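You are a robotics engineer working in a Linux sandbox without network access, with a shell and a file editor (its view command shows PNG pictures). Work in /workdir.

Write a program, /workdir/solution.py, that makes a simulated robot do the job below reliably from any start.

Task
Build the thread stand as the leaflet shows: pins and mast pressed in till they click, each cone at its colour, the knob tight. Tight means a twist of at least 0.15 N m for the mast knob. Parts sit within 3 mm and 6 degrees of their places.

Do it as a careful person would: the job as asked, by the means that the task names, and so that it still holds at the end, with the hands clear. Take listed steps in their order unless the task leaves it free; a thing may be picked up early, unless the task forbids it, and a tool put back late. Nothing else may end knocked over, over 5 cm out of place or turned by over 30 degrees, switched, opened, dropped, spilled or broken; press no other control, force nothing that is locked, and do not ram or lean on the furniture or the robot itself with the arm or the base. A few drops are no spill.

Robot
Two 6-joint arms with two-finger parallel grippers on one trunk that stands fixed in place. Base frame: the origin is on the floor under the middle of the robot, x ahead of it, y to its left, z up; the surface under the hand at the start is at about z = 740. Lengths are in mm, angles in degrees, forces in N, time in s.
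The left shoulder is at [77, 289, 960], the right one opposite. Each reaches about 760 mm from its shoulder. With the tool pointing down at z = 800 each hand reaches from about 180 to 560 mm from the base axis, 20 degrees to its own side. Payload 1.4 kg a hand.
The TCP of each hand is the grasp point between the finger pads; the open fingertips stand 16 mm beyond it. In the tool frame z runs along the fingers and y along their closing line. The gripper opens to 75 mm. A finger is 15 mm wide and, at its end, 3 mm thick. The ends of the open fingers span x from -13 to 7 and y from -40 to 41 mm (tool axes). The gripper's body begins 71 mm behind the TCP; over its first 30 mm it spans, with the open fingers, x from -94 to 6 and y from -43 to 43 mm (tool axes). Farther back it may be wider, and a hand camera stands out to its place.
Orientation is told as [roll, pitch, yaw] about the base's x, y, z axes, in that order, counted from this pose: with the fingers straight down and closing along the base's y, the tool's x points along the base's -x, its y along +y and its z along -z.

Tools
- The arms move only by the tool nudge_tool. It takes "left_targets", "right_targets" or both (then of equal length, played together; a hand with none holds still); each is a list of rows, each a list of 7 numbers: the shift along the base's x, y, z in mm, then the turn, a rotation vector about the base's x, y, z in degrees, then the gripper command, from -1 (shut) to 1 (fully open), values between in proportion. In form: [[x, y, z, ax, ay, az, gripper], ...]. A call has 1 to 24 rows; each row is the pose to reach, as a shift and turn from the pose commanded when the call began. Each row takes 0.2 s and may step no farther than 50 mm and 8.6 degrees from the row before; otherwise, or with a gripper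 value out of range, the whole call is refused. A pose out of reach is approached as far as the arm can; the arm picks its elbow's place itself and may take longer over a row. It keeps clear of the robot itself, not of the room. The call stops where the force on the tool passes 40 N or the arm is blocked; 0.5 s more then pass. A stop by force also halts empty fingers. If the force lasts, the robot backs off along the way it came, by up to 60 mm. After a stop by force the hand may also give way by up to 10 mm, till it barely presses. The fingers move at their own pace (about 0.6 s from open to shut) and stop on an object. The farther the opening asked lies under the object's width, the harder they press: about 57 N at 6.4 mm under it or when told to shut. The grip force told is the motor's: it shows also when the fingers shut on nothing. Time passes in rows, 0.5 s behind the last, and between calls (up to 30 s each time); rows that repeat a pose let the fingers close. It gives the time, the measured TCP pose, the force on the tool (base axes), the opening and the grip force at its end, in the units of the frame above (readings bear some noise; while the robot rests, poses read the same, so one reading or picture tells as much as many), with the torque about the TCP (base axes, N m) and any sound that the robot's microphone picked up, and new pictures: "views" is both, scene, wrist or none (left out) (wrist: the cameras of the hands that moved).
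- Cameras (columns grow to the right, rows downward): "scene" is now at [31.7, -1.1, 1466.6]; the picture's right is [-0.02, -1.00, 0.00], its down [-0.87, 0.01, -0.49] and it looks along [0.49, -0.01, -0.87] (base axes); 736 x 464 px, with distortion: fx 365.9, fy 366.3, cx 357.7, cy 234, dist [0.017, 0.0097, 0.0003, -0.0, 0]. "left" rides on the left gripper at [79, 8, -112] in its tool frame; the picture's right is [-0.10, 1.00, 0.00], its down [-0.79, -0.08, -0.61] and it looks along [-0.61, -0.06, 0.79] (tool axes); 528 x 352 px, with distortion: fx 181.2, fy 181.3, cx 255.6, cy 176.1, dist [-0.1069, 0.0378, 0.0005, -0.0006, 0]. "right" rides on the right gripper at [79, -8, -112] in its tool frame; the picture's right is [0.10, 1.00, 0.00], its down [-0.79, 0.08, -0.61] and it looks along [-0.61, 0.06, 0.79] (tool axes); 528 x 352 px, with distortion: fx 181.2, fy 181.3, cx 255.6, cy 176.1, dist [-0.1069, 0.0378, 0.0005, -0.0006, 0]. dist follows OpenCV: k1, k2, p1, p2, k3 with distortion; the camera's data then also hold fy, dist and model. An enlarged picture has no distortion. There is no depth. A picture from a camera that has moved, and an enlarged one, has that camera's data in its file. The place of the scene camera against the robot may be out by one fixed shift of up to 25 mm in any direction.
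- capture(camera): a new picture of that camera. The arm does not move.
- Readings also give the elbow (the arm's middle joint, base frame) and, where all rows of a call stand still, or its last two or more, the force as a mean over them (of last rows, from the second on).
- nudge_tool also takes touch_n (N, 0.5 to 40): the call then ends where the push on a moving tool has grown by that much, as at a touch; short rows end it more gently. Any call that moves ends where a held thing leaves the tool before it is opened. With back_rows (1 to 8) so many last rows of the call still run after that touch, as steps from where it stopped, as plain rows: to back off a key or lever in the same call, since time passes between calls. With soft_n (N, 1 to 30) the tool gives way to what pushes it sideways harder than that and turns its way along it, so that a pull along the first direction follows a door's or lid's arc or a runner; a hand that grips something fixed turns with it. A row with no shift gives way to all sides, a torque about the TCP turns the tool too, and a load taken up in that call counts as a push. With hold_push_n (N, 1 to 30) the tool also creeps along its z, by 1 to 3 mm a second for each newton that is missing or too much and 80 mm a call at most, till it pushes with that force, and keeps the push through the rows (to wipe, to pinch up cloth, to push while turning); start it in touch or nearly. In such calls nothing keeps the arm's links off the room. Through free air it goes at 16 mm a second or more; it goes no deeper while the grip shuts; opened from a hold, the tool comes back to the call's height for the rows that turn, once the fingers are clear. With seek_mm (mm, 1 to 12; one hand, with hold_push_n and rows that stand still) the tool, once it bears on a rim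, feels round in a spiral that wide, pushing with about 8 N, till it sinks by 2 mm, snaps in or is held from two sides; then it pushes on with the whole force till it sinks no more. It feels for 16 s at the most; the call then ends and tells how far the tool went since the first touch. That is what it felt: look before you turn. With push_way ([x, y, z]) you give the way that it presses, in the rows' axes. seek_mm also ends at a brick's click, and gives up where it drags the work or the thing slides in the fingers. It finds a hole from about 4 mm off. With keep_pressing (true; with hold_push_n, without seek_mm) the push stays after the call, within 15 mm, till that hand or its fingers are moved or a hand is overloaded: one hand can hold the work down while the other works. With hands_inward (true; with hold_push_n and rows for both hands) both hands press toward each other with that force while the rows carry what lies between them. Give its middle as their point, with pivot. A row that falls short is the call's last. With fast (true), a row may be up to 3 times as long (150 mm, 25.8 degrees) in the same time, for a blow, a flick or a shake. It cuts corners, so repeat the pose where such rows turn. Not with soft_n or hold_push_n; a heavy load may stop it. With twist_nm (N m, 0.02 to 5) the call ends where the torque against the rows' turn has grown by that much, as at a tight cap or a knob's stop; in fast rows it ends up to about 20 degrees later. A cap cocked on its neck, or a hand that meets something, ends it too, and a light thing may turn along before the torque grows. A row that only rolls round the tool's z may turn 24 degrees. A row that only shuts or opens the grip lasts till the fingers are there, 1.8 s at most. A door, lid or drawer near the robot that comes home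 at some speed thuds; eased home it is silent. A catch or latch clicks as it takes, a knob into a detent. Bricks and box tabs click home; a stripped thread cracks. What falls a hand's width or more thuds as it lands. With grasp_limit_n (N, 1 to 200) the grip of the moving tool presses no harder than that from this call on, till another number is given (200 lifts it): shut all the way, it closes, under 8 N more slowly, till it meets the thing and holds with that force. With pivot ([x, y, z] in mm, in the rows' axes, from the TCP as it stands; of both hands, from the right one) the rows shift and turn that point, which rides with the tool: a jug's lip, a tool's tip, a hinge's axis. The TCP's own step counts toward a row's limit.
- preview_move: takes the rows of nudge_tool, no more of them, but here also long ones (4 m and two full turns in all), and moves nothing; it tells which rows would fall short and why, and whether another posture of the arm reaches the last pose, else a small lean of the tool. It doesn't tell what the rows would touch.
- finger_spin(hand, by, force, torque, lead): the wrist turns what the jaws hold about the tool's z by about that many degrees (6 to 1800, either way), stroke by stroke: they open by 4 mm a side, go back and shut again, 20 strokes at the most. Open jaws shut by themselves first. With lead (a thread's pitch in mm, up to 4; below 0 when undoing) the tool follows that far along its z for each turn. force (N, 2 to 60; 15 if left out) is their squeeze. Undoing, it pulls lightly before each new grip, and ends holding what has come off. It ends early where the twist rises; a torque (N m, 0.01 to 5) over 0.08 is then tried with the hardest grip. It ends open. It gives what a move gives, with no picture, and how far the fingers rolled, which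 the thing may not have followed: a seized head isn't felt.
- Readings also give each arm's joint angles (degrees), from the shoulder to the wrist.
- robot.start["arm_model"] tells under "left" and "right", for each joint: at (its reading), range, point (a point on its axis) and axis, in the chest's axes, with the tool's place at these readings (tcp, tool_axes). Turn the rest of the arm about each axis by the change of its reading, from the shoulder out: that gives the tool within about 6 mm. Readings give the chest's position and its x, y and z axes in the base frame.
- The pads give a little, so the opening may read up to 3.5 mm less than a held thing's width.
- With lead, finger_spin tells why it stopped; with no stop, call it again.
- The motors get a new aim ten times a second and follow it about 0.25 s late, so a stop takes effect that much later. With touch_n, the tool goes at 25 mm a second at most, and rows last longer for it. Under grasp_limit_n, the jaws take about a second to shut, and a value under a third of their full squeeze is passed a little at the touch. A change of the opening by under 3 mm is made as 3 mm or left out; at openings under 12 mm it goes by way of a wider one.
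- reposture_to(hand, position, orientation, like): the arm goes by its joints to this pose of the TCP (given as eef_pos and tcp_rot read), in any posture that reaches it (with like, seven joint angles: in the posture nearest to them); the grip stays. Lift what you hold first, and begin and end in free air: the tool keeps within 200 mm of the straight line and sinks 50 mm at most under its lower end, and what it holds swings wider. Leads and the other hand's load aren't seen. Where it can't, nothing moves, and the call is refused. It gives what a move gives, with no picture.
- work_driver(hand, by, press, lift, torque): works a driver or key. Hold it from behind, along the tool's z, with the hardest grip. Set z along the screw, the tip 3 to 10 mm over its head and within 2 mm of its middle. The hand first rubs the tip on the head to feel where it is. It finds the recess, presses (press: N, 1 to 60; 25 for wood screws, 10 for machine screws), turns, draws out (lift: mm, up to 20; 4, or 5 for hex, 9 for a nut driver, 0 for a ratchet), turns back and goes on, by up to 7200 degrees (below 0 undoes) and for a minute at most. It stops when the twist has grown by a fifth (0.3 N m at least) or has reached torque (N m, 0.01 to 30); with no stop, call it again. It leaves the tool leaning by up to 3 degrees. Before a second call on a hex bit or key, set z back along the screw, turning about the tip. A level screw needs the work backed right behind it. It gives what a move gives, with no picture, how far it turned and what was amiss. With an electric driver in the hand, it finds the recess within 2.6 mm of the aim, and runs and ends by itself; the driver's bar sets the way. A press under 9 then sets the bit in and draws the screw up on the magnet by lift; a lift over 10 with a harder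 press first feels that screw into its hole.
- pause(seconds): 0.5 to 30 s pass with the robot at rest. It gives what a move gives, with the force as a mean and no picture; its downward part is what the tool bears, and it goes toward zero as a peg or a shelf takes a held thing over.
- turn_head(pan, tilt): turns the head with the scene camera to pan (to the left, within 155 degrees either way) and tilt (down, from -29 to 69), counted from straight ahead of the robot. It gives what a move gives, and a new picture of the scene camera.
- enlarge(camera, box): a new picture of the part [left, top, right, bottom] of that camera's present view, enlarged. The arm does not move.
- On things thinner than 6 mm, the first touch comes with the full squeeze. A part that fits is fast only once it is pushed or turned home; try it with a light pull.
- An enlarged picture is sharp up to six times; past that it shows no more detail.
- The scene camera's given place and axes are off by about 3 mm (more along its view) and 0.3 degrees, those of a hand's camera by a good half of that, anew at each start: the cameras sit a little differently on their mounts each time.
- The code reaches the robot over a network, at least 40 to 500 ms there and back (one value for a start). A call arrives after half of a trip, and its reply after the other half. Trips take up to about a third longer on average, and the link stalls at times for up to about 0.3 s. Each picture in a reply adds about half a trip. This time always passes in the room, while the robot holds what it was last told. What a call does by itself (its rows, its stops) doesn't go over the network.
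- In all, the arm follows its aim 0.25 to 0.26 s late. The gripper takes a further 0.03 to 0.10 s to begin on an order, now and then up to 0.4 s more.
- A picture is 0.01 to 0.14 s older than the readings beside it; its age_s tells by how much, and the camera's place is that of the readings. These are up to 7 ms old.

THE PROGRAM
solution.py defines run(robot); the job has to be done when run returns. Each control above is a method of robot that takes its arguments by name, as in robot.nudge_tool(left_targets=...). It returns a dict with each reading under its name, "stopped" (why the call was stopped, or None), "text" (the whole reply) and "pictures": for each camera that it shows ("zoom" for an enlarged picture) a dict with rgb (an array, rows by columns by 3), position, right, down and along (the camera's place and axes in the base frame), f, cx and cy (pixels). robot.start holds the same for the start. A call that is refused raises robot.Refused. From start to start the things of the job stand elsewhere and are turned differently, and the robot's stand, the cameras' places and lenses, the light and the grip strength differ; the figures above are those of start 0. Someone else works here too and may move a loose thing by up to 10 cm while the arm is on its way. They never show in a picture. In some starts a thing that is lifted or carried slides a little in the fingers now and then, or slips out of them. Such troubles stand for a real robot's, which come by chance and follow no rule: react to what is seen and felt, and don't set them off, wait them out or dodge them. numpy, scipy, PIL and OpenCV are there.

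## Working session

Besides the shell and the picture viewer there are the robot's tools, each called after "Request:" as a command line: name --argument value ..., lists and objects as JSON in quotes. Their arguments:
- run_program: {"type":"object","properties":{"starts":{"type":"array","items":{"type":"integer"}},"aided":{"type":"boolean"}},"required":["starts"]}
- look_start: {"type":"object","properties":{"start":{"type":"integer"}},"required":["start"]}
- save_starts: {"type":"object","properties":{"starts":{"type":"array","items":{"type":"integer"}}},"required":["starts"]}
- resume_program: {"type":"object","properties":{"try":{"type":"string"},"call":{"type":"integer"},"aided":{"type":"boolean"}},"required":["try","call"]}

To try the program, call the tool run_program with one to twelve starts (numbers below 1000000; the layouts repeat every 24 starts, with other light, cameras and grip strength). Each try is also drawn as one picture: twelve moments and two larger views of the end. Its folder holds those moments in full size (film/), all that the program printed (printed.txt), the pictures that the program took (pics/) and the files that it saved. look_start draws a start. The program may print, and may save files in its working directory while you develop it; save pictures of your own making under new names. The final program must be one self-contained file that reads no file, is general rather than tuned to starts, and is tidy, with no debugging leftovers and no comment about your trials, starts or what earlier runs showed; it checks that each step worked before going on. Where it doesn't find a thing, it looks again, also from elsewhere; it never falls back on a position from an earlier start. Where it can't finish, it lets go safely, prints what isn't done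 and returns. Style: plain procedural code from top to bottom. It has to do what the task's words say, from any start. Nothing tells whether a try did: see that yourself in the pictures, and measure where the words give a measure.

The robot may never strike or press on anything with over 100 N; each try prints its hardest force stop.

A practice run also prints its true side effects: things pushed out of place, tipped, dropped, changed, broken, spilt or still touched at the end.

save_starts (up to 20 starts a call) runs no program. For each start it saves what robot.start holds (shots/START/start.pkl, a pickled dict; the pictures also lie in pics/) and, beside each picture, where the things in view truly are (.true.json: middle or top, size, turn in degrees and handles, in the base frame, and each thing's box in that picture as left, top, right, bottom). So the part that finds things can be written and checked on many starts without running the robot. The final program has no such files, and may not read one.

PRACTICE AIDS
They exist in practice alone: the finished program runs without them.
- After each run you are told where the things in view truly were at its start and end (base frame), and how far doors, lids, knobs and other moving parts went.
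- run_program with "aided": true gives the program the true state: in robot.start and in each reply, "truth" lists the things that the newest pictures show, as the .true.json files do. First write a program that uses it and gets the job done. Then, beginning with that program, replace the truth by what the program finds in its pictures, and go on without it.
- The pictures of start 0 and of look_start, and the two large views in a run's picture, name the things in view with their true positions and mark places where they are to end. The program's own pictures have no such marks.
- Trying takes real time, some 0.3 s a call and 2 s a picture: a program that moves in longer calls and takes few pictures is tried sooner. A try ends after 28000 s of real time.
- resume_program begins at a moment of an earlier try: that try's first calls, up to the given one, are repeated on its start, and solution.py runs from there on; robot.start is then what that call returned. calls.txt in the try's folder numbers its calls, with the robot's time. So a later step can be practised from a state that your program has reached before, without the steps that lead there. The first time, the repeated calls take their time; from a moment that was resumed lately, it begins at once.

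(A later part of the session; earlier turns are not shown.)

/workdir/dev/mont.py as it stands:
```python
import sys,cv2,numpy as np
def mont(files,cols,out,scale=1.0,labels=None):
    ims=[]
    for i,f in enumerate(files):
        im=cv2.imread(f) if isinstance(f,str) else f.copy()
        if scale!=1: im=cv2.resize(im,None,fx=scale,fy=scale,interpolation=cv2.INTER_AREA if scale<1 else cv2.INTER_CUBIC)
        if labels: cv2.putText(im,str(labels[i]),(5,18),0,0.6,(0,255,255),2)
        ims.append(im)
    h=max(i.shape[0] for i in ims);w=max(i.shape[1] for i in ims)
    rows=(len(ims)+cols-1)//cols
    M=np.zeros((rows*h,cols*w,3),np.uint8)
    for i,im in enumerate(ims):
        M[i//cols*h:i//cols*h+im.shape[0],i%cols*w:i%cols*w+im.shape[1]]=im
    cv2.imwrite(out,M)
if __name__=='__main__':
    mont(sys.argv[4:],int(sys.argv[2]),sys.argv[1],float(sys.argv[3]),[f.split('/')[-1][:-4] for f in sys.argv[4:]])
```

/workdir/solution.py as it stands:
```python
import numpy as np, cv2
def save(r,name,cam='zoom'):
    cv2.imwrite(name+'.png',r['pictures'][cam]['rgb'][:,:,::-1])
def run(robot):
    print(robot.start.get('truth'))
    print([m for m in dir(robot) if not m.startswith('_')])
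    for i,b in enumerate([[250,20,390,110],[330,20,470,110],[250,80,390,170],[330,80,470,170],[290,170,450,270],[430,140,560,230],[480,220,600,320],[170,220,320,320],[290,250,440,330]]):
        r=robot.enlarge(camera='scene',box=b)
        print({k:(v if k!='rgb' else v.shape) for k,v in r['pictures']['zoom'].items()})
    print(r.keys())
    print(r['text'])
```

Request:
look_start --start 5

```text
time: 0.0
left_eef_pos: [262.6, 455.2, 1022.6]
left_tcp_rot: [0.4, 0.3, 0.5]
left_force: [-0.4, 0.1, 0.1]
left_ft_torque: [-0.01, -0.01, 0.02]
left_gripper_width: 75.0
left_grip_force: 0.0
left_joint angles: [-32.0, 4.9, 0.0, 89.9, 85.3, 90.5, -31.4]
left_elbow: [96.0, 322.1, 1223.0]
right_eef_pos: [256.1, -465.7, 971.4]
right_tcp_rot: [-0.3, 0.3, -0.7]
right_force: [-0.2, 0.1, 0.8]
right_ft_torque: [0.03, 0.02, 0.04]
right_gripper_width: 75.0
right_grip_force: 0.0
right_joint angles: [-34.5, 4.6, 0.0, 101.9, 73.7, 90.4, -33.8]
right_elbow: [94.0, -323.0, 1222.9]
chest position: [0.1, 0.0, 960.2]
chest axes: [[1.0, -0.0002, 0.0], [0.0002, 1.0, 0.0], [0.0, 0.0, 1.0]]
head pan, tilt: [4.6, 53.2]
pictures: runs/004_start5/pics/000_scene.png, runs/004_start5/pics/000_right.png, runs/004_start5/pics/000_left.png
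```

```bash
cd /workdir; ls -R runs/003_start5; python3 dev/mont.py dev/a.png 2 1 runs/003_start5/pics/00[1-4]_*.png;  python3 dev/mont.py dev/b.png 2 1 runs/003_start5/pics/00[5-9]_*.png
```

```text
runs/003_start5:
calls.txt
film
film.png
pics
printed.txt
solution.py

runs/003_start5/film:
00_0s.png
01_0s.png
02_0s.png
03_0s.png
04_0s.png
05_0s.png
06_1s.png
07_1s.png
08_1s.png
09_1s.png
10_1s.png
11_1s.png

runs/003_start5/pics:
000_left.json
000_left.png
000_right.json
000_right.png
000_scene.json
000_scene.png
001_zoom.json
001_zoom.png
002_zoom.json
002_zoom.png
003_zoom.json
003_zoom.png
004_zoom.json
004_zoom.png
005_zoom.json
005_zoom.png
006_zoom.json
006_zoom.png
007_zoom.json
007_zoom.png
008_zoom.json
008_zoom.png
009_zoom.json
009_zoom.png
```

View /workdir/dev/a.png

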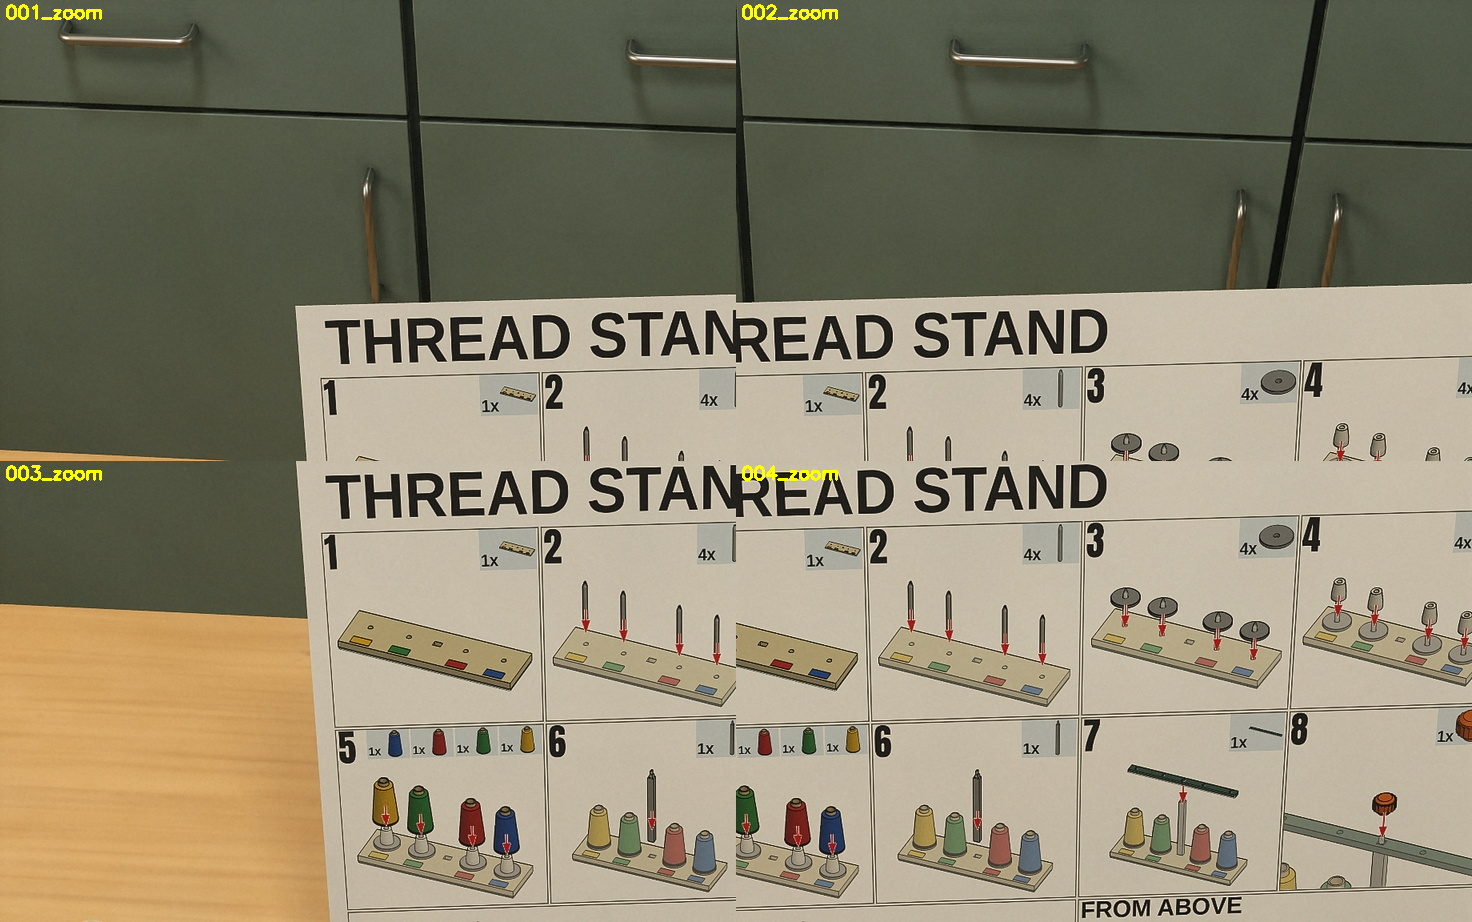

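View /workdir/dev/b.png

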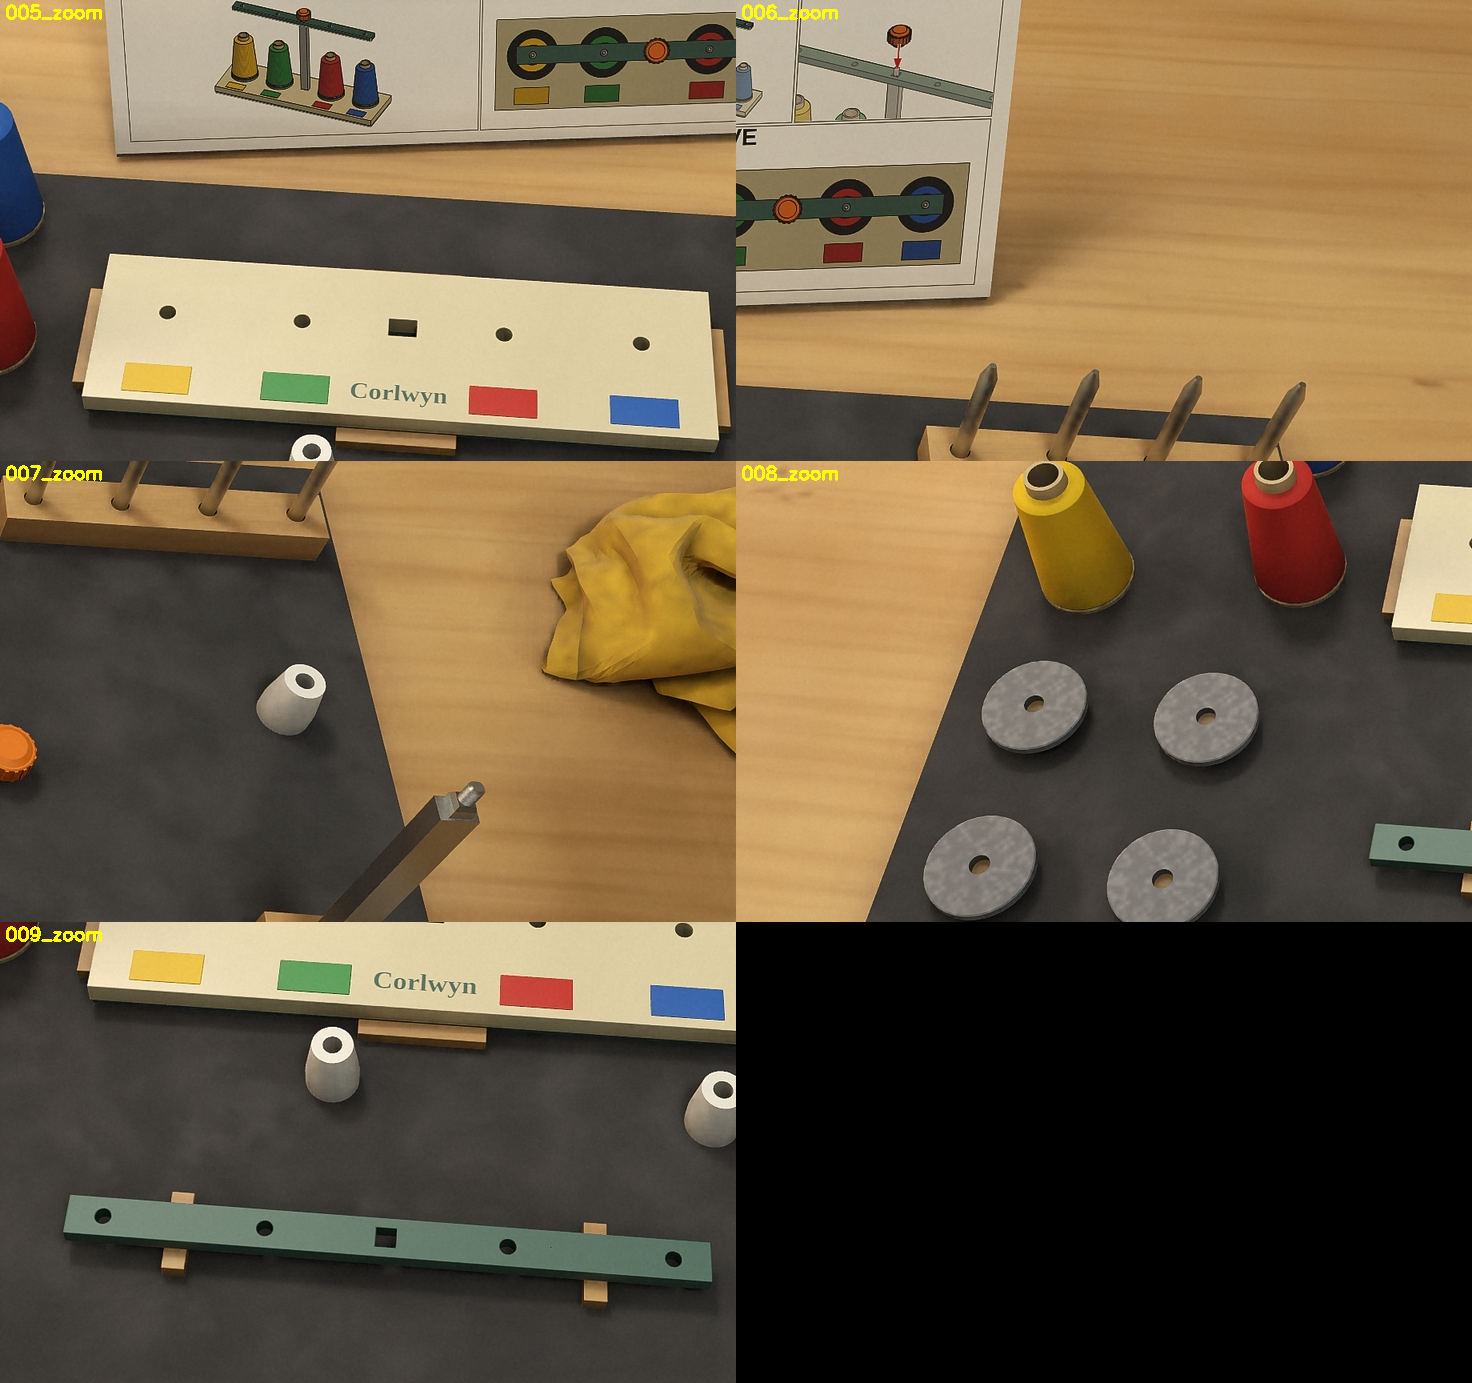

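View /workdir/runs/003_start5/film.png

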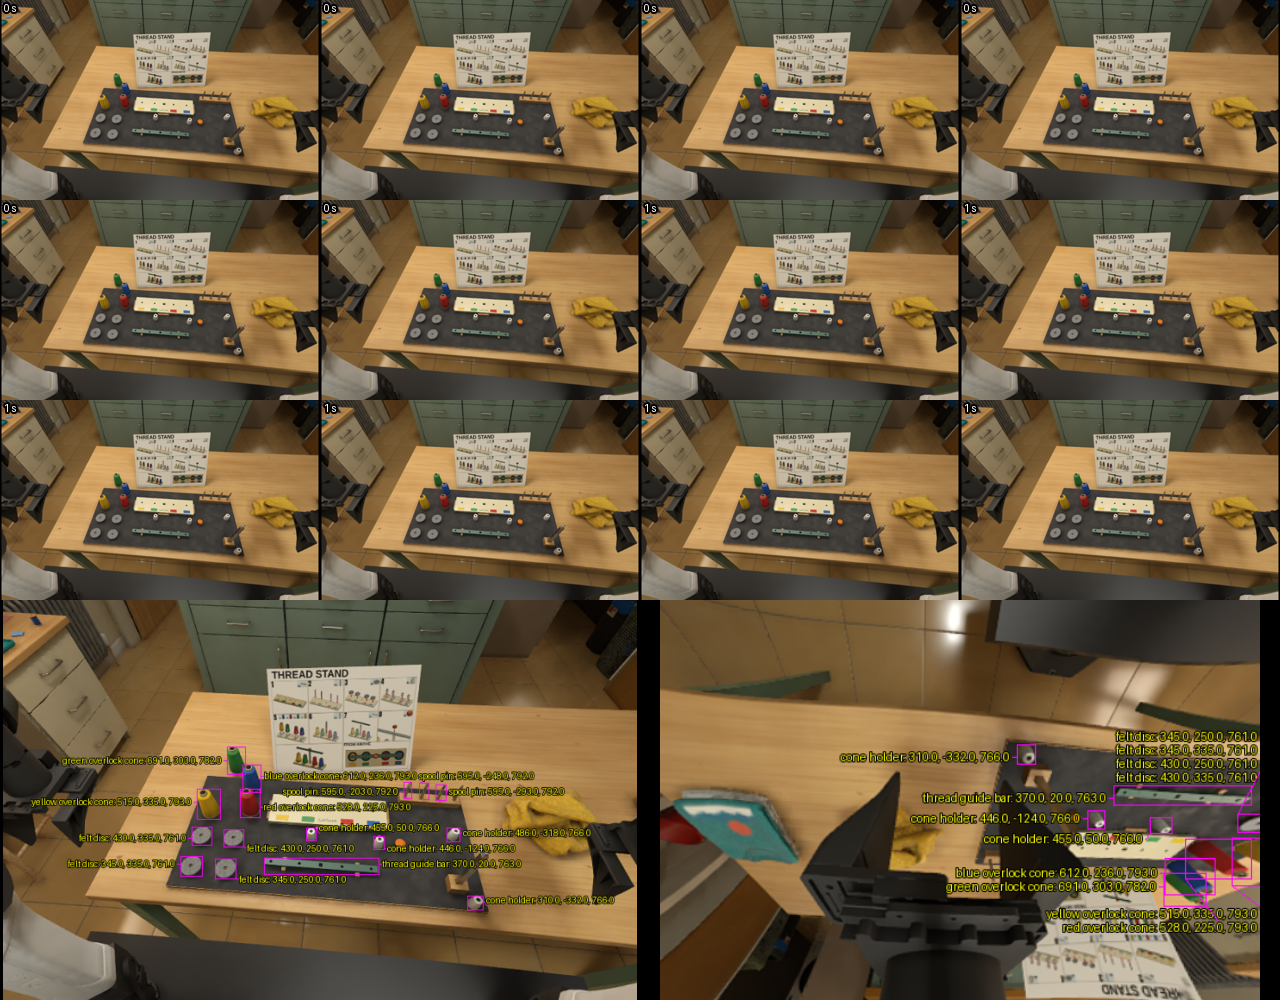

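```bash
cd /workdir; cat > dev/kin0.py <<'E'
import pickle,numpy as np
from scipy.spatial.transform import Rotation as Rot
np.set_printoptions(precision=2,suppress=True)
for s in (0,5,7):
  d=pickle.load(open(f'shots/{s}/start.pkl','rb'))
  for h in ('left','right'):
    m=d['arm_model'][h]
    P=np.array(m['point'],float);A=np.array(m['axis'],float);q=np.array(m['at'])
    tcp=np.array(m['tcp']);T=np.array(m['tool_axes'])
    # to zero pose
    tgt=np.array([0,0,0,0,0,90,0.])
    for j in (0,1,3,4,5,6):
        R=Rot.from_rotvec(A[j]/np.linalg.norm(A[j])*np.radians(tgt[j]-q[j])).as_matrix()
        for k in range(j+1,7):
            P[k]=P[j]+R@(P[k]-P[j]);A[k]=R@A[k]
        tcp=P[j]+R@(tcp-P[j]);T=(R@T.T).T
    print(s,h,P[[0,1,3,4,5,6]].tolist().__repr__()[:0],'\n',np.c_[P,A][[0,1,3,4,5,6]],tcp,T.ravel())
E
python3 dev/kin0.py | head -32; head -c 1500 runs/003_start5/calls.txt
```

```text
0 left  
 [[ 60.   300.   -40.9    0.     0.    -1.  ]
 [ 79.97 299.98   0.    -0.     1.     0.  ]
 [ 80.   299.96 264.04  -0.     1.     0.  ]
 [ 20.03 299.95 509.04  -0.     1.     0.  ]
 [-19.51 299.96 583.    -1.    -0.     0.  ]
 [ 20.   299.96 618.34   0.    -0.    -1.  ]] [ 64.01 299.97 749.31] [ 1. -0.  0.  0.  1. -0. -0.  0.  1.]
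0 right  
 [[  60.   -300.    -40.9     0.      0.      1.  ]
 [  80.01 -299.97    0.      0.      1.      0.  ]
 [  79.97 -299.99  263.99    0.      1.      0.  ]
 [  19.94 -299.9   509.      0.      1.      0.  ]
 [ -19.56 -300.03  583.02    1.     -0.     -0.  ]
 [  19.94 -299.99  618.3     0.     -0.      1.  ]] [  63.94 -299.97  749.27] [ 1. -0.  0.  0.  1.  0.  0. -0.  1.]
5 left  
 [[ 60.   300.   -40.9    0.     0.    -1.  ]
 [ 80.03 299.99   0.     0.     1.     0.  ]
 [ 79.94 299.98 263.96   0.     1.     0.  ]
 [ 19.92 300.01 508.98   0.     1.    -0.  ]
 [-19.63 300.01 582.95  -1.     0.    -0.  ]
 [ 19.89 299.98 618.29   0.    -0.    -1.  ]] [ 63.9  300.   749.22] [ 1. -0.  0.  0.  1. -0. -0.  0.  1.]
5 right  
 [[  60.   -300.    -40.9     0.      0.      1.  ]
 [  80.   -299.98   -0.     -0.      1.      0.  ]
 [  80.05 -300.    264.04   -0.      1.      0.  ]
 [  20.16 -300.04  509.04   -0.      1.      0.  ]
 [ -19.27 -300.01  582.96    1.      0.     -0.  ]
 [  20.18 -299.97  618.35    0.      0.      1.  ]] [  64.25 -300.02  749.29] [ 1.  0. -0. -0.  1.  0.  0.  0.  1.]
7 left  
 [[ 60.   300.   -40.9    0.     0.    -1.  ]
 [ 80.05 300.01   0.    -0.     1.     0.  ]
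 [ 80.07 299.99 263.98  -0.     1.     0.  ]
1 0.1 s enlarge
2 0.2 s enlarge
3 0.4 s enlarge
4 0.6 s enlarge
5 0.7 s enlarge
6 0.9 s enlarge
7 1.0 s enlarge
8 1.2 s enlarge
9 1.4 s enlarge
```

```bash
cd /workdir; cat > dev/base0.py <<'E'
import numpy as np, cv2, pickle, time
from scipy.spatial.transform import Rotation as Rot
np.set_printoptions(precision=2,suppress=True,linewidth=200)
DOWN=np.diag([-1.,1.,-1.])
def rv(v): return Rot.from_rotvec(np.radians(v)).as_matrix()
def vr(R): return np.degrees(Rot.from_matrix(R).as_rotvec())
def rot_of(rpy): return Rot.from_euler('xyz',rpy,degrees=True).as_matrix()@DOWN
def rpy_of(R): return Rot.from_matrix(R@DOWN).as_euler('xyz',degrees=True)
def tilted(yaw,tilt): return rv([0,0,yaw])@rv([0,-tilt,0])@DOWN
def ik(hand,p,R):
    sg=1 if hand=='right' else -1
    w=p-R@[44,0,166.3]-np.array([60,-300*sg,960])
    az=np.arctan2(w[1],w[0]); M=rv([0,0,-np.degrees(az)])@R
    b=-np.arcsin(np.clip(M[1,2],-1,1)); s=np.arctan2(M[0,2],M[2,2])%(2*np.pi); c=np.arctan2(M[1,0],M[1,1])
    u=np.hypot(w[0],w[1])-20-74*np.sin(s); v=w[2]-74*np.cos(s); d=np.hypot(u,v)
    L1,L2=264,252.24
    if d>L1+L2: return None,d
    e=np.arccos((d*d-L1*L1-L2*L2)/(2*L1*L2))
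    q2=np.arctan2(u,v)-np.arctan2(L2*np.sin(e),L1+L2*np.cos(e)); q3=e+np.radians(13.76)
    return np.degrees([sg*az,q2,q3,s-q2-q3,np.pi/2+sg*b,sg*c]),d
def pose(r,h): return np.array(r[h+'_eef_pos'],float),rot_of(r[h+'_tcp_rot'])
E
cat > dev/e1.py <<'E'
LOG=[]
def run(robot):
    st={'r':robot.start}
    def go(h,p,R,g=1,views='none',**kw):
        p0,R0=pose(st['r'],h); d=np.array(p)-p0; w=vr(R@R0.T)
        n=int(max(1,np.ceil(np.linalg.norm(d)/30),np.ceil(np.linalg.norm(w)/6)))
        rows=[[*(d*k/n),*(w*k/n),g] for k in range(1,n+1)]
        t=time.time()
        r=robot.nudge_tool(**{h+'_targets':[[float(x) for x in row] for row in rows]},views=views,**kw); st['r']=r
        p1,R1=pose(r,h)
        print(h,'asked',d,w,'err',p1-p,vr(R1@R.T),'F',r[h+'_force'],r['stopped'],'real',round(time.time()-t,2),'ik',ik(h,p1,R1),r[h+'_joint angles'])
        LOG.append((h,p,R,r)); return r
    def step(h,d,n=1,**kw):
        p0,R0=pose(st['r'],h)
        rows=[[float(x) for x in d]+[1]]*n
        r=robot.nudge_tool(**{h+'_targets':rows},views='none',**kw); st['r']=r
        p1,R1=pose(r,h)
        print('step',d,'got',p1-p0,vr(R1@R0.T),'F',r[h+'_force'],r['time'])
    h='right'
    r=go(h,[400,-200,980],tilted(15,25))
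    print(r['text']); print(r.keys())
    r=go(h,[520,-60,900],tilted(27,35),views='both')
    print(r['text'])
    for d in ([0,0,0],[1,0,0],[1,0,0],[1,0,0],[1,0,0],[1,0,0],[1,0,0],[-1,0,0],[-1,0,0],[-1,0,0],[-1,0,0],[-3,0,0],[-3,0,0],[-3,0,0],[0,1,0],[0,1,0],[0,1,0],[0,1,0],[0,1,0],[0,-2,0],[0,-2,0],[0,-2,0],[0,-2,0],[0,0,-2],[0,0,-2],[0,0,-2],[0,0,-2],[0,0,2],[0,0,2],[0,0,2],[0,0,2],[0,0,2],[0,0,2],[0,0,-10],[0,0,-10],[0,0,10],[0,0,10]):
        step(h,d+[0,0,0])
    step(h,[0]*6,5)
    r=robot.pause(seconds=2); print(r['text'])
    r=robot.preview_move(right_targets=[[200,0,0,0,0,0,1]]); print(r)
    for p,y,t in (([520,-60,860],27,35),([500,0,860],35,45),([520,100,880],40,50),([450,-100,860],25,20),([420,-100,860],0,10),([450,-200,870],10,30),([450,-120,870],60,30),([450,-120,870],-20,30)):
        go(h,p,tilted(y,t),views='wrist')
    go(h,[450,-120,900],tilted(20,20),views='both')
    robot.enlarge(camera='scene',box=[380,120,560,300])
    go(h,[450,-120,900],tilted(90,0),views='both')
    robot.enlarge(camera='scene',box=[380,120,560,300])
    pickle.dump(LOG,open('log.pkl','wb'))
E
cat dev/base0.py dev/e1.py > solution.py
```

```text
(no output)
```

Request:
run_program --starts '[5]'

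```text
start 5: the program ran to its end; ended at 60 s after 54 calls; force stops 0; side effects: none; picture: runs/005_start5/film.png
truly, at the start (base frame, mm): felt disc middle [430.0, 335.0, 761.0], turned -90.0 degrees; cone holder middle [446.0, -124.0, 766.0], turned -104.0 degrees; yellow overlock cone middle [515.0, 335.0, 793.0], turned -90.0 degrees; felt disc middle [430.0, 250.0, 761.0], turned -90.0 degrees; cone holder middle [486.0, -318.0, 766.0], turned -41.0 degrees; green overlock cone middle [691.0, 303.0, 782.0], turned 107.0 degrees; felt disc middle [345.0, 335.0, 761.0], turned -90.0 degrees; cone holder middle [455.0, 50.0, 766.0], turned 136.0 degrees; red overlock cone middle [528.0, 225.0, 793.0], turned 76.0 degrees; felt disc middle [345.0, 250.0, 761.0], turned -90.0 degrees; cone holder middle [310.0, -332.0, 766.0], turned -157.0 degrees; blue overlock cone middle [612.0, 236.0, 793.0], turned 136.0 degrees; thread guide bar middle [370.0, 20.0, 763.0], turned -90.0 degrees; spool pin middle [595.0, -203.0, 792.0], turned -90.0 degrees; spool pin middle [595.0, -248.0, 792.0], turned -90.0 degrees; spool pin middle [595.0, -293.0, 792.0], turned -90.0 degrees
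truly, at the end (base frame, mm): felt disc middle [430.0, 335.0, 761.0], turned -90.0 degrees; cone holder middle [446.0, -124.0, 766.0], turned -104.0 degrees; yellow overlock cone middle [515.0, 335.0, 793.0], turned -90.0 degrees; felt disc middle [430.0, 250.0, 761.0], turned -90.0 degrees; cone holder middle [486.0, -318.0, 766.0], turned -41.0 degrees; green overlock cone middle [691.0, 303.0, 782.0], turned 107.0 degrees; felt disc middle [345.0, 335.0, 761.0], turned -90.0 degrees; cone holder middle [455.0, 50.0, 766.0], turned 136.0 degrees; red overlock cone middle [528.0, 225.0, 793.0], turned 76.0 degrees; felt disc middle [345.0, 250.0, 761.0], turned -90.0 degrees; cone holder middle [310.0, -332.0, 766.0], turned -157.0 degrees; blue overlock cone middle [612.0, 236.0, 793.0], turned 136.0 degrees; thread guide bar middle [370.0, 20.0, 763.0], turned -90.0 degrees; spool pin middle [595.0, -203.0, 792.0], turned -90.0 degrees; spool pin middle [595.0, -248.0, 792.0], turned -90.0 degrees; spool pin middle [595.0, -293.0, 792.0], turned -90.0 degrees
0.71] F [0.0, 1.0, 1.6] None real 1.23 ik (array([27.63, 36.87, 86.18, 22.76, 90.89,  1.02]), np.float64(416.586045637105)) [27.6, 36.9, 0.0, 86.2, 22.8, 90.9, 1.0]
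right asked [-17.2  62.7  -4.4] [ 5.65 -9.22  8.7 ] err [-1.9 -2.  -8.7] [-0.68  1.23  0.04] F [3.1, 1.8, -0.4] None real 1.54 ik (array([34.02, 35.59, 96.33,  4.49, 89.2 , -0.63]), np.float64(387.99301996994706)) [34.0, 35.5, 0.0, 96.4, 4.5, 89.1, -0.6]
right asked [ 21.9 102.   28.7] [ 3.78 -5.17  4.95] err [ 6.2  5.8 12.2] [ 1.81 -2.93  1.29] F [-1.7, -2.8, -0.2] None real 1.67 ik (array([41.13, 45.98, 74.53,  6.09, 90.2 , -0.52]), np.float64(445.3731293066155)) [41.1, 46.0, 0.0, 74.5, 6.1, 90.2, -0.5]
right asked [ -76.2 -205.8  -32.2] [-17.88  28.35 -15.97] err [ 1.8  1.1 -5.8] [-0.34  0.5  -0.13] F [1.5, 1.6, -0.5] None real 2.31 ik (array([27.28, 33.25, 90.28, 37.09, 90.89,  2.25]), np.float64(405.43198122104843)) [27.3, 33.2, 0.0, 90.3, 37.0, 90.9, 2.3]
right asked [-31.8  -1.1   5.8] [ -1.95   9.27 -24.82] err [-1.4 -1.7  1.8] [0.39 0.   1.07] F [-3.2, -1.5, -0.6] None real 2.33 ik (array([27.88, 34.25, 86.08, 50.55, 94.15, 26.52]), np.float64(416.85568758107405)) [27.9, 34.2, 0.0, 86.1, 50.5, 94.2, 26.5]
right asked [ 31.4 -98.3   8.2] [  1.54 -19.96   8.77] err [-9.5 -2.9 -4.6] [-0.5   2.76 -3.25] F [1.5, 0.2, 0.5] None real 1.96 ik (array([ 15.14,  17.  , 113.39,  22.67,  93.9 ,   7.43]), np.float64(333.2326791753389)) [15.1, 17.0, 0.0, 113.4, 22.6, 93.9, 7.4]
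right asked [ 9.5 82.9  4.6] [ 1.67 -2.37 53.24] err [10.7  1.2  5.7] [ 2.04 -1.66  0.04] F [-2.8, 0.4, -0.2] None real 2.94 ik (array([ 20.05,  24.76, 100.85,  28.06,  70.04, -35.39]), np.float64(374.2693615374788)) [20.1, 24.8, 0.0, 100.9, 28.0, 70.1, -35.4]
right asked [-10.7  -1.2  -5.7] [ -0.54   2.81 -80.03] err [-2.2  1.9 -1.1] [ 0.85 -0.18  2.9 ] F [-2.7, -1.7, 0.5] None real 4.14 ik (array([ 29.23,  25.33, 100.59,  31.88, 110.58,  42.48]), np.float64(375.0888595965334)) [29.2, 25.4, 0.0, 100.6, 31.9, 110.6, 42.5]
right asked [ 2.2 -1.9 31.1] [-1.13 10.05 37.08] err [ 1.3 -0.3  0.2] [-0.42 -1.09 -2.88] F [-1.7, -0.2, -0.5] None real 2.92 ik (array([25.31, 27.15, 89.06, 43.17, 93.61,  7.4 ]), np.float64(408.7943778366193)) [25.3, 27.2, 0.0, 89.0, 43.2, 93.6, 7.4]
right asked [-1.3  0.3 -0.2] [-17.52  13.92  71.89] err [-2.7  1.  -0.7] [-0.4  0.3 -0.3] F [-3.2, -2.3, -0.8] None real 3.88 ik (array([ 30.21,  42.48,  64.79,  73.2 ,  90.19, -59.49]), np.float64(465.9218704342514)) [30.2, 42.5, 0.0, 64.7, 73.3, 90.2, -59.5]
```

```bash
cd /workdir; cat $(ls -d runs/* | tail -1)/printed.txt | cut -c1-330
```

```text
right asked [143.9 265.7   8.6] [  3.45 -25.14  15.51] err [-4.4 -0.7 -0.4] [-0.    1.04  1.12] F [-1.6, -0.7, -0.6] None real 2.49 ik (array([ 16.37,   4.4 , 100.77,  50.83,  89.85,   0.34]), np.float64(374.5377900485086)) [16.4, 4.4, 0.0, 100.8, 50.8, 89.9, 0.4]
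time: 2.8
left_eef_pos: [262.6, 455.3, 1022.5]
left_tcp_rot: [0.4, 0.3, 0.5]
left_force: [0.5, 0.3, 0.0]
left_ft_torque: [-0.02, 0.03, -0.02]
left_gripper_width: 75.0
left_grip_force: 0.0
left_joint angles: [-31.9, 4.9, 0.0, 89.9, 85.3, 90.5, -31.4]
left_elbow: [95.9, 323.0, 1222.9]
right_eef_pos: [395.6, -200.7, 979.6]
right_tcp_rot: [0.3, -24.0, 16.0]
right_force: [-1.6, -0.7, -0.6]
right_ft_torque: [-0.01, 0.04, -0.01]
right_gripper_width: 75.0
right_grip_force: 0.1
right_joint angles: [16.4, 4.4, 0.0, 100.8, 50.8, 89.9, 0.4]
right_elbow: [98.7, -288.9, 1222.9]
right joints allow a turn about the tool's z of: [120.0, -120.0]
chest position: [0.1, 0.0, 960.2]
chest axes: [[1.0, 0.0, 0.0], [0.0, 1.0, 0.0], [0.0, 0.0, 1.0]]
head pan, tilt: [4.6, 53.2]
dict_keys(['stopped', 'text', 'time', 'left_eef_pos', 'left_tcp_rot', 'left_force', 'left_ft_torque', 'left_gripper_width', 'left_grip_force', 'left_joint angles', 'left_elbow', 'right_eef_pos', 'right_tcp_rot', 'right_force', 'right_ft_torque', 'right_gripper_width', 'right_grip_force', 'right_joint angles', 'right_elbow', "rig
right asked [124.4 140.7 -79.6] [  3.79 -10.35  10.82] err [-0.4 -1.3 -0.8] [ 0.44  0.22 -1.36] F [-2.6, -0.9, 0.0] None real 2.98 ik (array([27.51, 34.65, 81.91, 28.44, 90.67,  1.81]), np.float64(427.65911268545943)) [27.5, 34.7, 0.0, 81.9, 28.4, 90.7, 1.8]
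time: 4.8
left_eef_pos: [262.6, 455.3, 1022.5]
left_tcp_rot: [0.4, 0.3, 0.5]
left_force: [-0.8, -0.8, -0.5]
left_ft_torque: [-0.01, 0.04, 0.03]
left_gripper_width: 75.0
left_grip_force: 0.0
left_joint angles: [-31.9, 4.9, 0.0, 89.9, 85.3, 90.5, -31.4]
left_elbow: [95.9, 323.0, 1222.9]
right_eef_pos: [519.6, -61.3, 899.2]
right_tcp_rot: [0.6, -35.0, 25.3]
right_force: [-2.6, -0.9, 0.0]
right_ft_torque: [0.03, 0.03, -0.02]
right_gripper_width: 75.0
right_grip_force: 0.0
right_joint angles: [27.5, 34.7, 0.0, 81.9, 28.4, 90.7, 1.8]
right_elbow: [210.9, -221.1, 1177.1]
right joints allow a turn about the tool's z of: [120.0, -120.0]
chest position: [0.1, 0.0, 960.2]
chest axes: [[1.0, 0.0, 0.0], [0.0, 1.0, 0.0], [0.0, 0.0, 1.0]]
head pan, tilt: [4.6, 53.2]
step [0, 0, 0, 0, 0, 0] got [2.1 1.  0.7] [ 0.21 -0.45  0.  ] F [-2.7, -2.7, -0.7] 5.7
step [1, 0, 0, 0, 0, 0] got [2.1 0.8 0.7] [ 0.01 -0.22 -0.06] F [-3.2, -1.9, 0.1] 6.5
step [1, 0, 0, 0, 0, 0] got [ 1.6 -0.4  0. ] [ 0.04 -0.09  0.1 ] F [-3.4, -2.8, -0.8] 7.3
step [1, 0, 0, 0, 0, 0] got [1.3 0.5 1. ] [ 0.09 -0.18  0.  ] F [-2.7, -3.0, -0.2] 8.2
step [1, 0, 0, 0, 0, 0] got [1.7 0.4 0.4] [ 0.09 -0.18  0.  ] F [-3.2, -1.0, 0.6] 9.0
step [1, 0, 0, 0, 0, 0] got [ 0.9 -0.2 -0.7] [-0.07 -0.03 -0.06] F [-3.1, -2.2, -0.3] 9.8
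step [1, 0, 0, 0, 0, 0] got [1.4 0.8 0.9] [ 0.09 -0.18  0.  ] F [-3.6, -0.7, -0.3] 10.6
step [-1, 0, 0, 0, 0, 0] got [-0.1 -0.2 -0.4] [-0.04  0.09  0.  ] F [0.5, 0.7, 1.1] 11.4
step [-1, 0, 0, 0, 0, 0] got [-0.2  0.2 -0.1] [-0.   0.   0.1] F [0.3, 1.6, 0.1] 12.2
step [-1, 0, 0, 0, 0, 0] got [-1.9 -1.1 -2.7] [-0.17  0.36 -0.  ] F [2.1, 0.3, 0.7] 13.0
step [-1, 0, 0, 0, 0, 0] got [-1.6  0.3 -1. ] [-0.09  0.18  0.1 ] F [1.8, 1.3, 0.3] 13.9
step [-3, 0, 0, 0, 0, 0] got [-4.7 -1.1 -1.6] [-0.29  0.42  0.04] F [3.8, 2.7, -0.3] 14.7
step [-3, 0, 0, 0, 0, 0] got [-3.2  0.1  0.7] [-0.04  0.09  0.2 ] F [2.9, 2.1, 1.1] 15.5
step [-3, 0, 0, 0, 0, 0] got [-3.  -0.1 -0.5] [ 0.  -0.   0.1] F [3.4, 2.2, 0.3] 16.3
step [0, 1, 0, 0, 0, 0] got [-0.1  1.4  0.2] [ 0.04 -0.09  0.1 ] F [1.1, 0.0, -0.2] 17.1
step [0, 1, 0, 0, 0, 0] got [-0.1  0.3  0.1] [0.  0.  0.1] F [0.0, 0.0, 0.1] 17.9
step [0, 1, 0, 0, 0, 0] got [0.9 1.5 1.9] [ 0.13 -0.27  0.1 ] F [-0.7, 0.0, -1.2] 18.8
step [0, 1, 0, 0, 0, 0] got [-0.6  1.2  0. ] [-0.07 -0.04  0.04] F [-0.9, -0.6, -0.1] 19.6
step [0, 1, 0, 0, 0, 0] got [0.  0.7 0.5] [-0.03 -0.13  0.04] F [-0.7, -1.0, -0.1] 20.4
step [0, -2, 0, 0, 0, 0] got [ 0.8 -1.4  0.1] [-0.  -0.  -0.1] F [1.6, 1.3, -0.7] 21.2
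step [0, -2, 0, 0, 0, 0] got [-0.6 -1.5 -1.5] [-0.09  0.18 -0.2 ] F [3.0, 1.3, -0.4] 22.0
step [0, -2, 0, 0, 0, 0] got [ 0.  -2.7 -1.2] [-0.09  0.18 -0.2 ] F [3.0, 2.2, -0.8] 22.8
step [0, -2, 0, 0, 0, 0] got [-0.7 -2.  -0.1] [-0.04  0.09 -0.1 ] F [2.5, 1.9, 0.0] 23.6
step [0, 0, -2, 0, 0, 0] got [ 0.4 -0.5 -1.1] [ 0.04 -0.09 -0.1 ] F [2.7, 1.2, -0.1] 24.4
step [0, 0, -2, 0, 0, 0] got [ 0.1  0.4 -0.7] [ 0.09 -0.18 -0.  ] F [2.0, 0.8, 0.1] 25.3
step [0, 0, -2, 0, 0, 0] got [ 0.3  0.  -1.1] [0. 0. 0.] F [1.5, 0.6, -0.1] 26.1
step [0, 0, -2, 0, 0, 0] got [ 0.3  0.  -0.6] [ 0.09 -0.18 -0.  ] F [0.8, 0.0, 1.2] 26.9
step [0, 0, 2, 0, 0, 0] got [ 0.1 -0.3  0.1] [0. 0. 0.] F [1.0, 1.5, -0.6] 27.7
step [0, 0, 2, 0, 0, 0] got [0.3 0.6 0.8] [ 0.04 -0.09  0.  ] F [-1.3, -0.2, -0.7] 28.5
step [0, 0, 2, 0, 0, 0] got [1.8 0.5 2.2] [ 0.17 -0.36 -0.1 ] F [-1.1, -0.4, -1.9] 29.4
step [0, 0, 2, 0, 0, 0] got [-0.6  0.4  1.1] [-0.04  0.09  0.1 ] F [-0.3, -0.5, -0.8] 30.2
step [0, 0, 2, 0, 0, 0] got [ 0.9 -0.1  2.3] [ 0.04 -0.09 -0.  ] F [1.3, 0.9, -1.3] 31.0
step [0, 0, 2, 0, 0, 0] got [-0.2 -0.6  0.9] [-0.04  0.09 -0.1 ] F [0.5, 0.1, -2.3] 31.8
step [0, 0, -10, 0, 0, 0] got [-3.6 -1.7 -6.8] [-0.3   0.63  0.1 ] F [0.8, -0.4, 0.0] 32.6
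step [0, 0, -10, 0, 0, 0] got [-0.6  0.3 -7.9] [ 0.04 -0.09 -0.  ] F [0.2, -0.4, 0.9] 33.4
step [0, 0, 10, 0, 0, 0] got [4.3 2.4 7.4] [ 0.44 -0.9   0.  ] F [-0.7, -0.3, -1.1] 34.2
step [0, 0, 10, 0, 0, 0] got [0.3 0.3 8.7] [-0.04  0.09 -0.  ] F [-0.2, 0.6, -2.0] 35.0
step [0, 0, 0, 0, 0, 0] got [-1.3 -0.8 -0.4] [-0.13  0.27  0.  ] F [1.0, 0.2, -0.7] 36.7
time: 39.3
left_eef_pos: [262.6, 455.2, 1022.5]
left_tcp_rot: [0.4, 0.3, 0.5]
left_force: [-0.1, -0.3, 0.5]
left_mean force: [-0.12, -0.03, -0.01]
left_ft_torque: [-0.01, 0.01, 0.01]
left_gripper_width: 75.0
left_grip_force: 0.1
left_joint angles: [-31.9, 4.9, 0.0, 89.9, 85.3, 90.5, -31.4]
left_elbow: [95.9, 323.0, 1222.9]
right_eef_pos: [518.3, -61.8, 901.9]
right_tcp_rot: [0.1, -36.0, 25.8]
right_force: [1.3, 0.7, -1.7]
right_mean force: [0.22, 0.4, -1.25]
right_ft_torque: [0.0, -0.04, 0.01]
right_gripper_width: 75.0
right_grip_force: 0.3
right_joint angles: [27.6, 33.4, 0.0, 83.7, 26.9, 91.0, 1.5]
right_elbow: [206.0, -223.0, 1180.1]
chest position: [0.1, 0.0, 960.2]
chest axes: [[1.0, 0.0, 0.0], [0.0, 1.0, 0.0], [0.0, 0.0, 1.0]]
head pan, tilt: [4.6, 53.2]
{'stopped': None, 'text': 'right hand would fall short: row 1 (row 1: the arm is stretched; short by 91.0 mm and 0.0 degrees; no clear posture reaches the last pose from here)', 'right hand would fall short': 'row 1 (row 1: the arm is stretched; short by 91.0 mm and 0.0 degrees; no clear posture reaches the last pose from here)'
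right asked [  1.9   1.9 -41.5] [-0.52  0.86  1.14] err [-2.8 -2.7  4.4] [-0.51  0.64 -0.71] F [0.0, 1.0, 1.6] None real 1.23 ik (array([27.63, 36.87, 86.18, 22.76, 90.89,  1.02]), np.float64(416.586045637105)) [27.6, 36.9, 0.0, 86.2, 22.8, 90.9, 1.0]
right asked [-17.2  62.7  -4.4] [ 5.65 -9.22  8.7 ] err [-1.9 -2.  -8.7] [-0.68  1.23  0.04] F [3.1, 1.8, -0.4] None real 1.54 ik (array([34.02, 35.59, 96.33,  4.49, 89.2 , -0.63]), np.float64(387.99301996994706)) [34.0, 35.5, 0.0, 96.4, 4.5, 89.1, -0.6]
right asked [ 21.9 102.   28.7] [ 3.78 -5.17  4.95] err [ 6.2  5.8 12.2] [ 1.81 -2.93  1.29] F [-1.7, -2.8, -0.2] None real 1.67 ik (array([41.13, 45.98, 74.53,  6.09, 90.2 , -0.52]), np.float64(445.3731293066155)) [41.1, 46.0, 0.0, 74.5, 6.1, 90.2, -0.5]
right asked [ -76.2 -205.8  -32.2] [-17.88  28.35 -15.97] err [ 1.8  1.1 -5.8] [-0.34  0.5  -0.13] F [1.5, 1.6, -0.5] None real 2.31 ik (array([27.28, 33.25, 90.28, 37.09, 90.89,  2.25]), np.float64(405.43198122104843)) [27.3, 33.2, 0.0, 90.3, 37.0, 90.9, 2.3]
right asked [-31.8  -1.1   5.8] [ -1.95   9.27 -24.82] err [-1.4 -1.7  1.8] [0.39 0.   1.07] F [-3.2, -1.5, -0.6] None real 2.33 ik (array([27.88, 34.25, 86.08, 50.55, 94.15, 26.52]), np.float64(416.85568758107405)) [27.9, 34.2, 0.0, 86.1, 50.5, 94.2, 26.5]
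right asked [ 31.4 -98.3   8.2] [  1.54 -19.96   8.77] err [-9.5 -2.9 -4.6] [-0.5   2.76 -3.25] F [1.5, 0.2, 0.5] None real 1.96 ik (array([ 15.14,  17.  , 113.39,  22.67,  93.9 ,   7.43]), np.float64(333.2326791753389)) [15.1, 17.0, 0.0, 113.4, 22.6, 93.9, 7.4]
right asked [ 9.5 82.9  4.6] [ 1.67 -2.37 53.24] err [10.7  1.2  5.7] [ 2.04 -1.66  0.04] F [-2.8, 0.4, -0.2] None real 2.94 ik (array([ 20.05,  24.76, 100.85,  28.06,  70.04, -35.39]), np.float64(374.2693615374788)) [20.1, 24.8, 0.0, 100.9, 28.0, 70.1, -35.4]
right asked [-10.7  -1.2  -5.7] [ -0.54   2.81 -80.03] err [-2.2  1.9 -1.1] [ 0.85 -0.18  2.9 ] F [-2.7, -1.7, 0.5] None real 4.14 ik (array([ 29.23,  25.33, 100.59,  31.88, 110.58,  42.48]), np.float64(375.0888595965334)) [29.2, 25.4, 0.0, 100.6, 31.9, 110.6, 42.5]
right asked [ 2.2 -1.9 31.1] [-1.13 10.05 37.08] err [ 1.3 -0.3  0.2] [-0.42 -1.09 -2.88] F [-1.7, -0.2, -0.5] None real 2.92 ik (array([25.31, 27.15, 89.06, 43.17, 93.61,  7.4 ]), np.float64(408.7943778366193)) [25.3, 27.2, 0.0, 89.0, 43.2, 93.6, 7.4]
right asked [-1.3  0.3 -0.2] [-17.52  13.92  71.89] err [-2.7  1.  -0.7] [-0.4  0.3 -0.3] F [-3.2, -2.3, -0.8] None real 3.88 ik (array([ 30.21,  42.48,  64.79,  73.2 ,  90.19, -59.49]), np.float64(465.9218704342514)) [30.2, 42.5, 0.0, 64.7, 73.3, 90.2, -59.5]
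```

```bash
cd /workdir; ls runs/005_start5/pics/*.png | xargs -n1 basename | tr '\n' ' '; python3 dev/mont.py dev/a.png 3 1 $(ls runs/005_start5/pics/*_right.png | tail -n +2 | head -9); python3 dev/mont.py dev/b.png 2 1 runs/005_start5/pics/*_zoom.png $(ls runs/005_start5/pics/*_scene.png | tail -n 3 | head -2)
```

```text
000_left.png 000_right.png 000_scene.png 002_right.png 002_scene.png 049_right.png 050_right.png 051_right.png 052_right.png 054_right.png 055_right.png 056_right.png 058_right.png 059_right.png 059_scene.png 060_zoom.png 061_right.png 061_scene.png 062_zoom.png 
```

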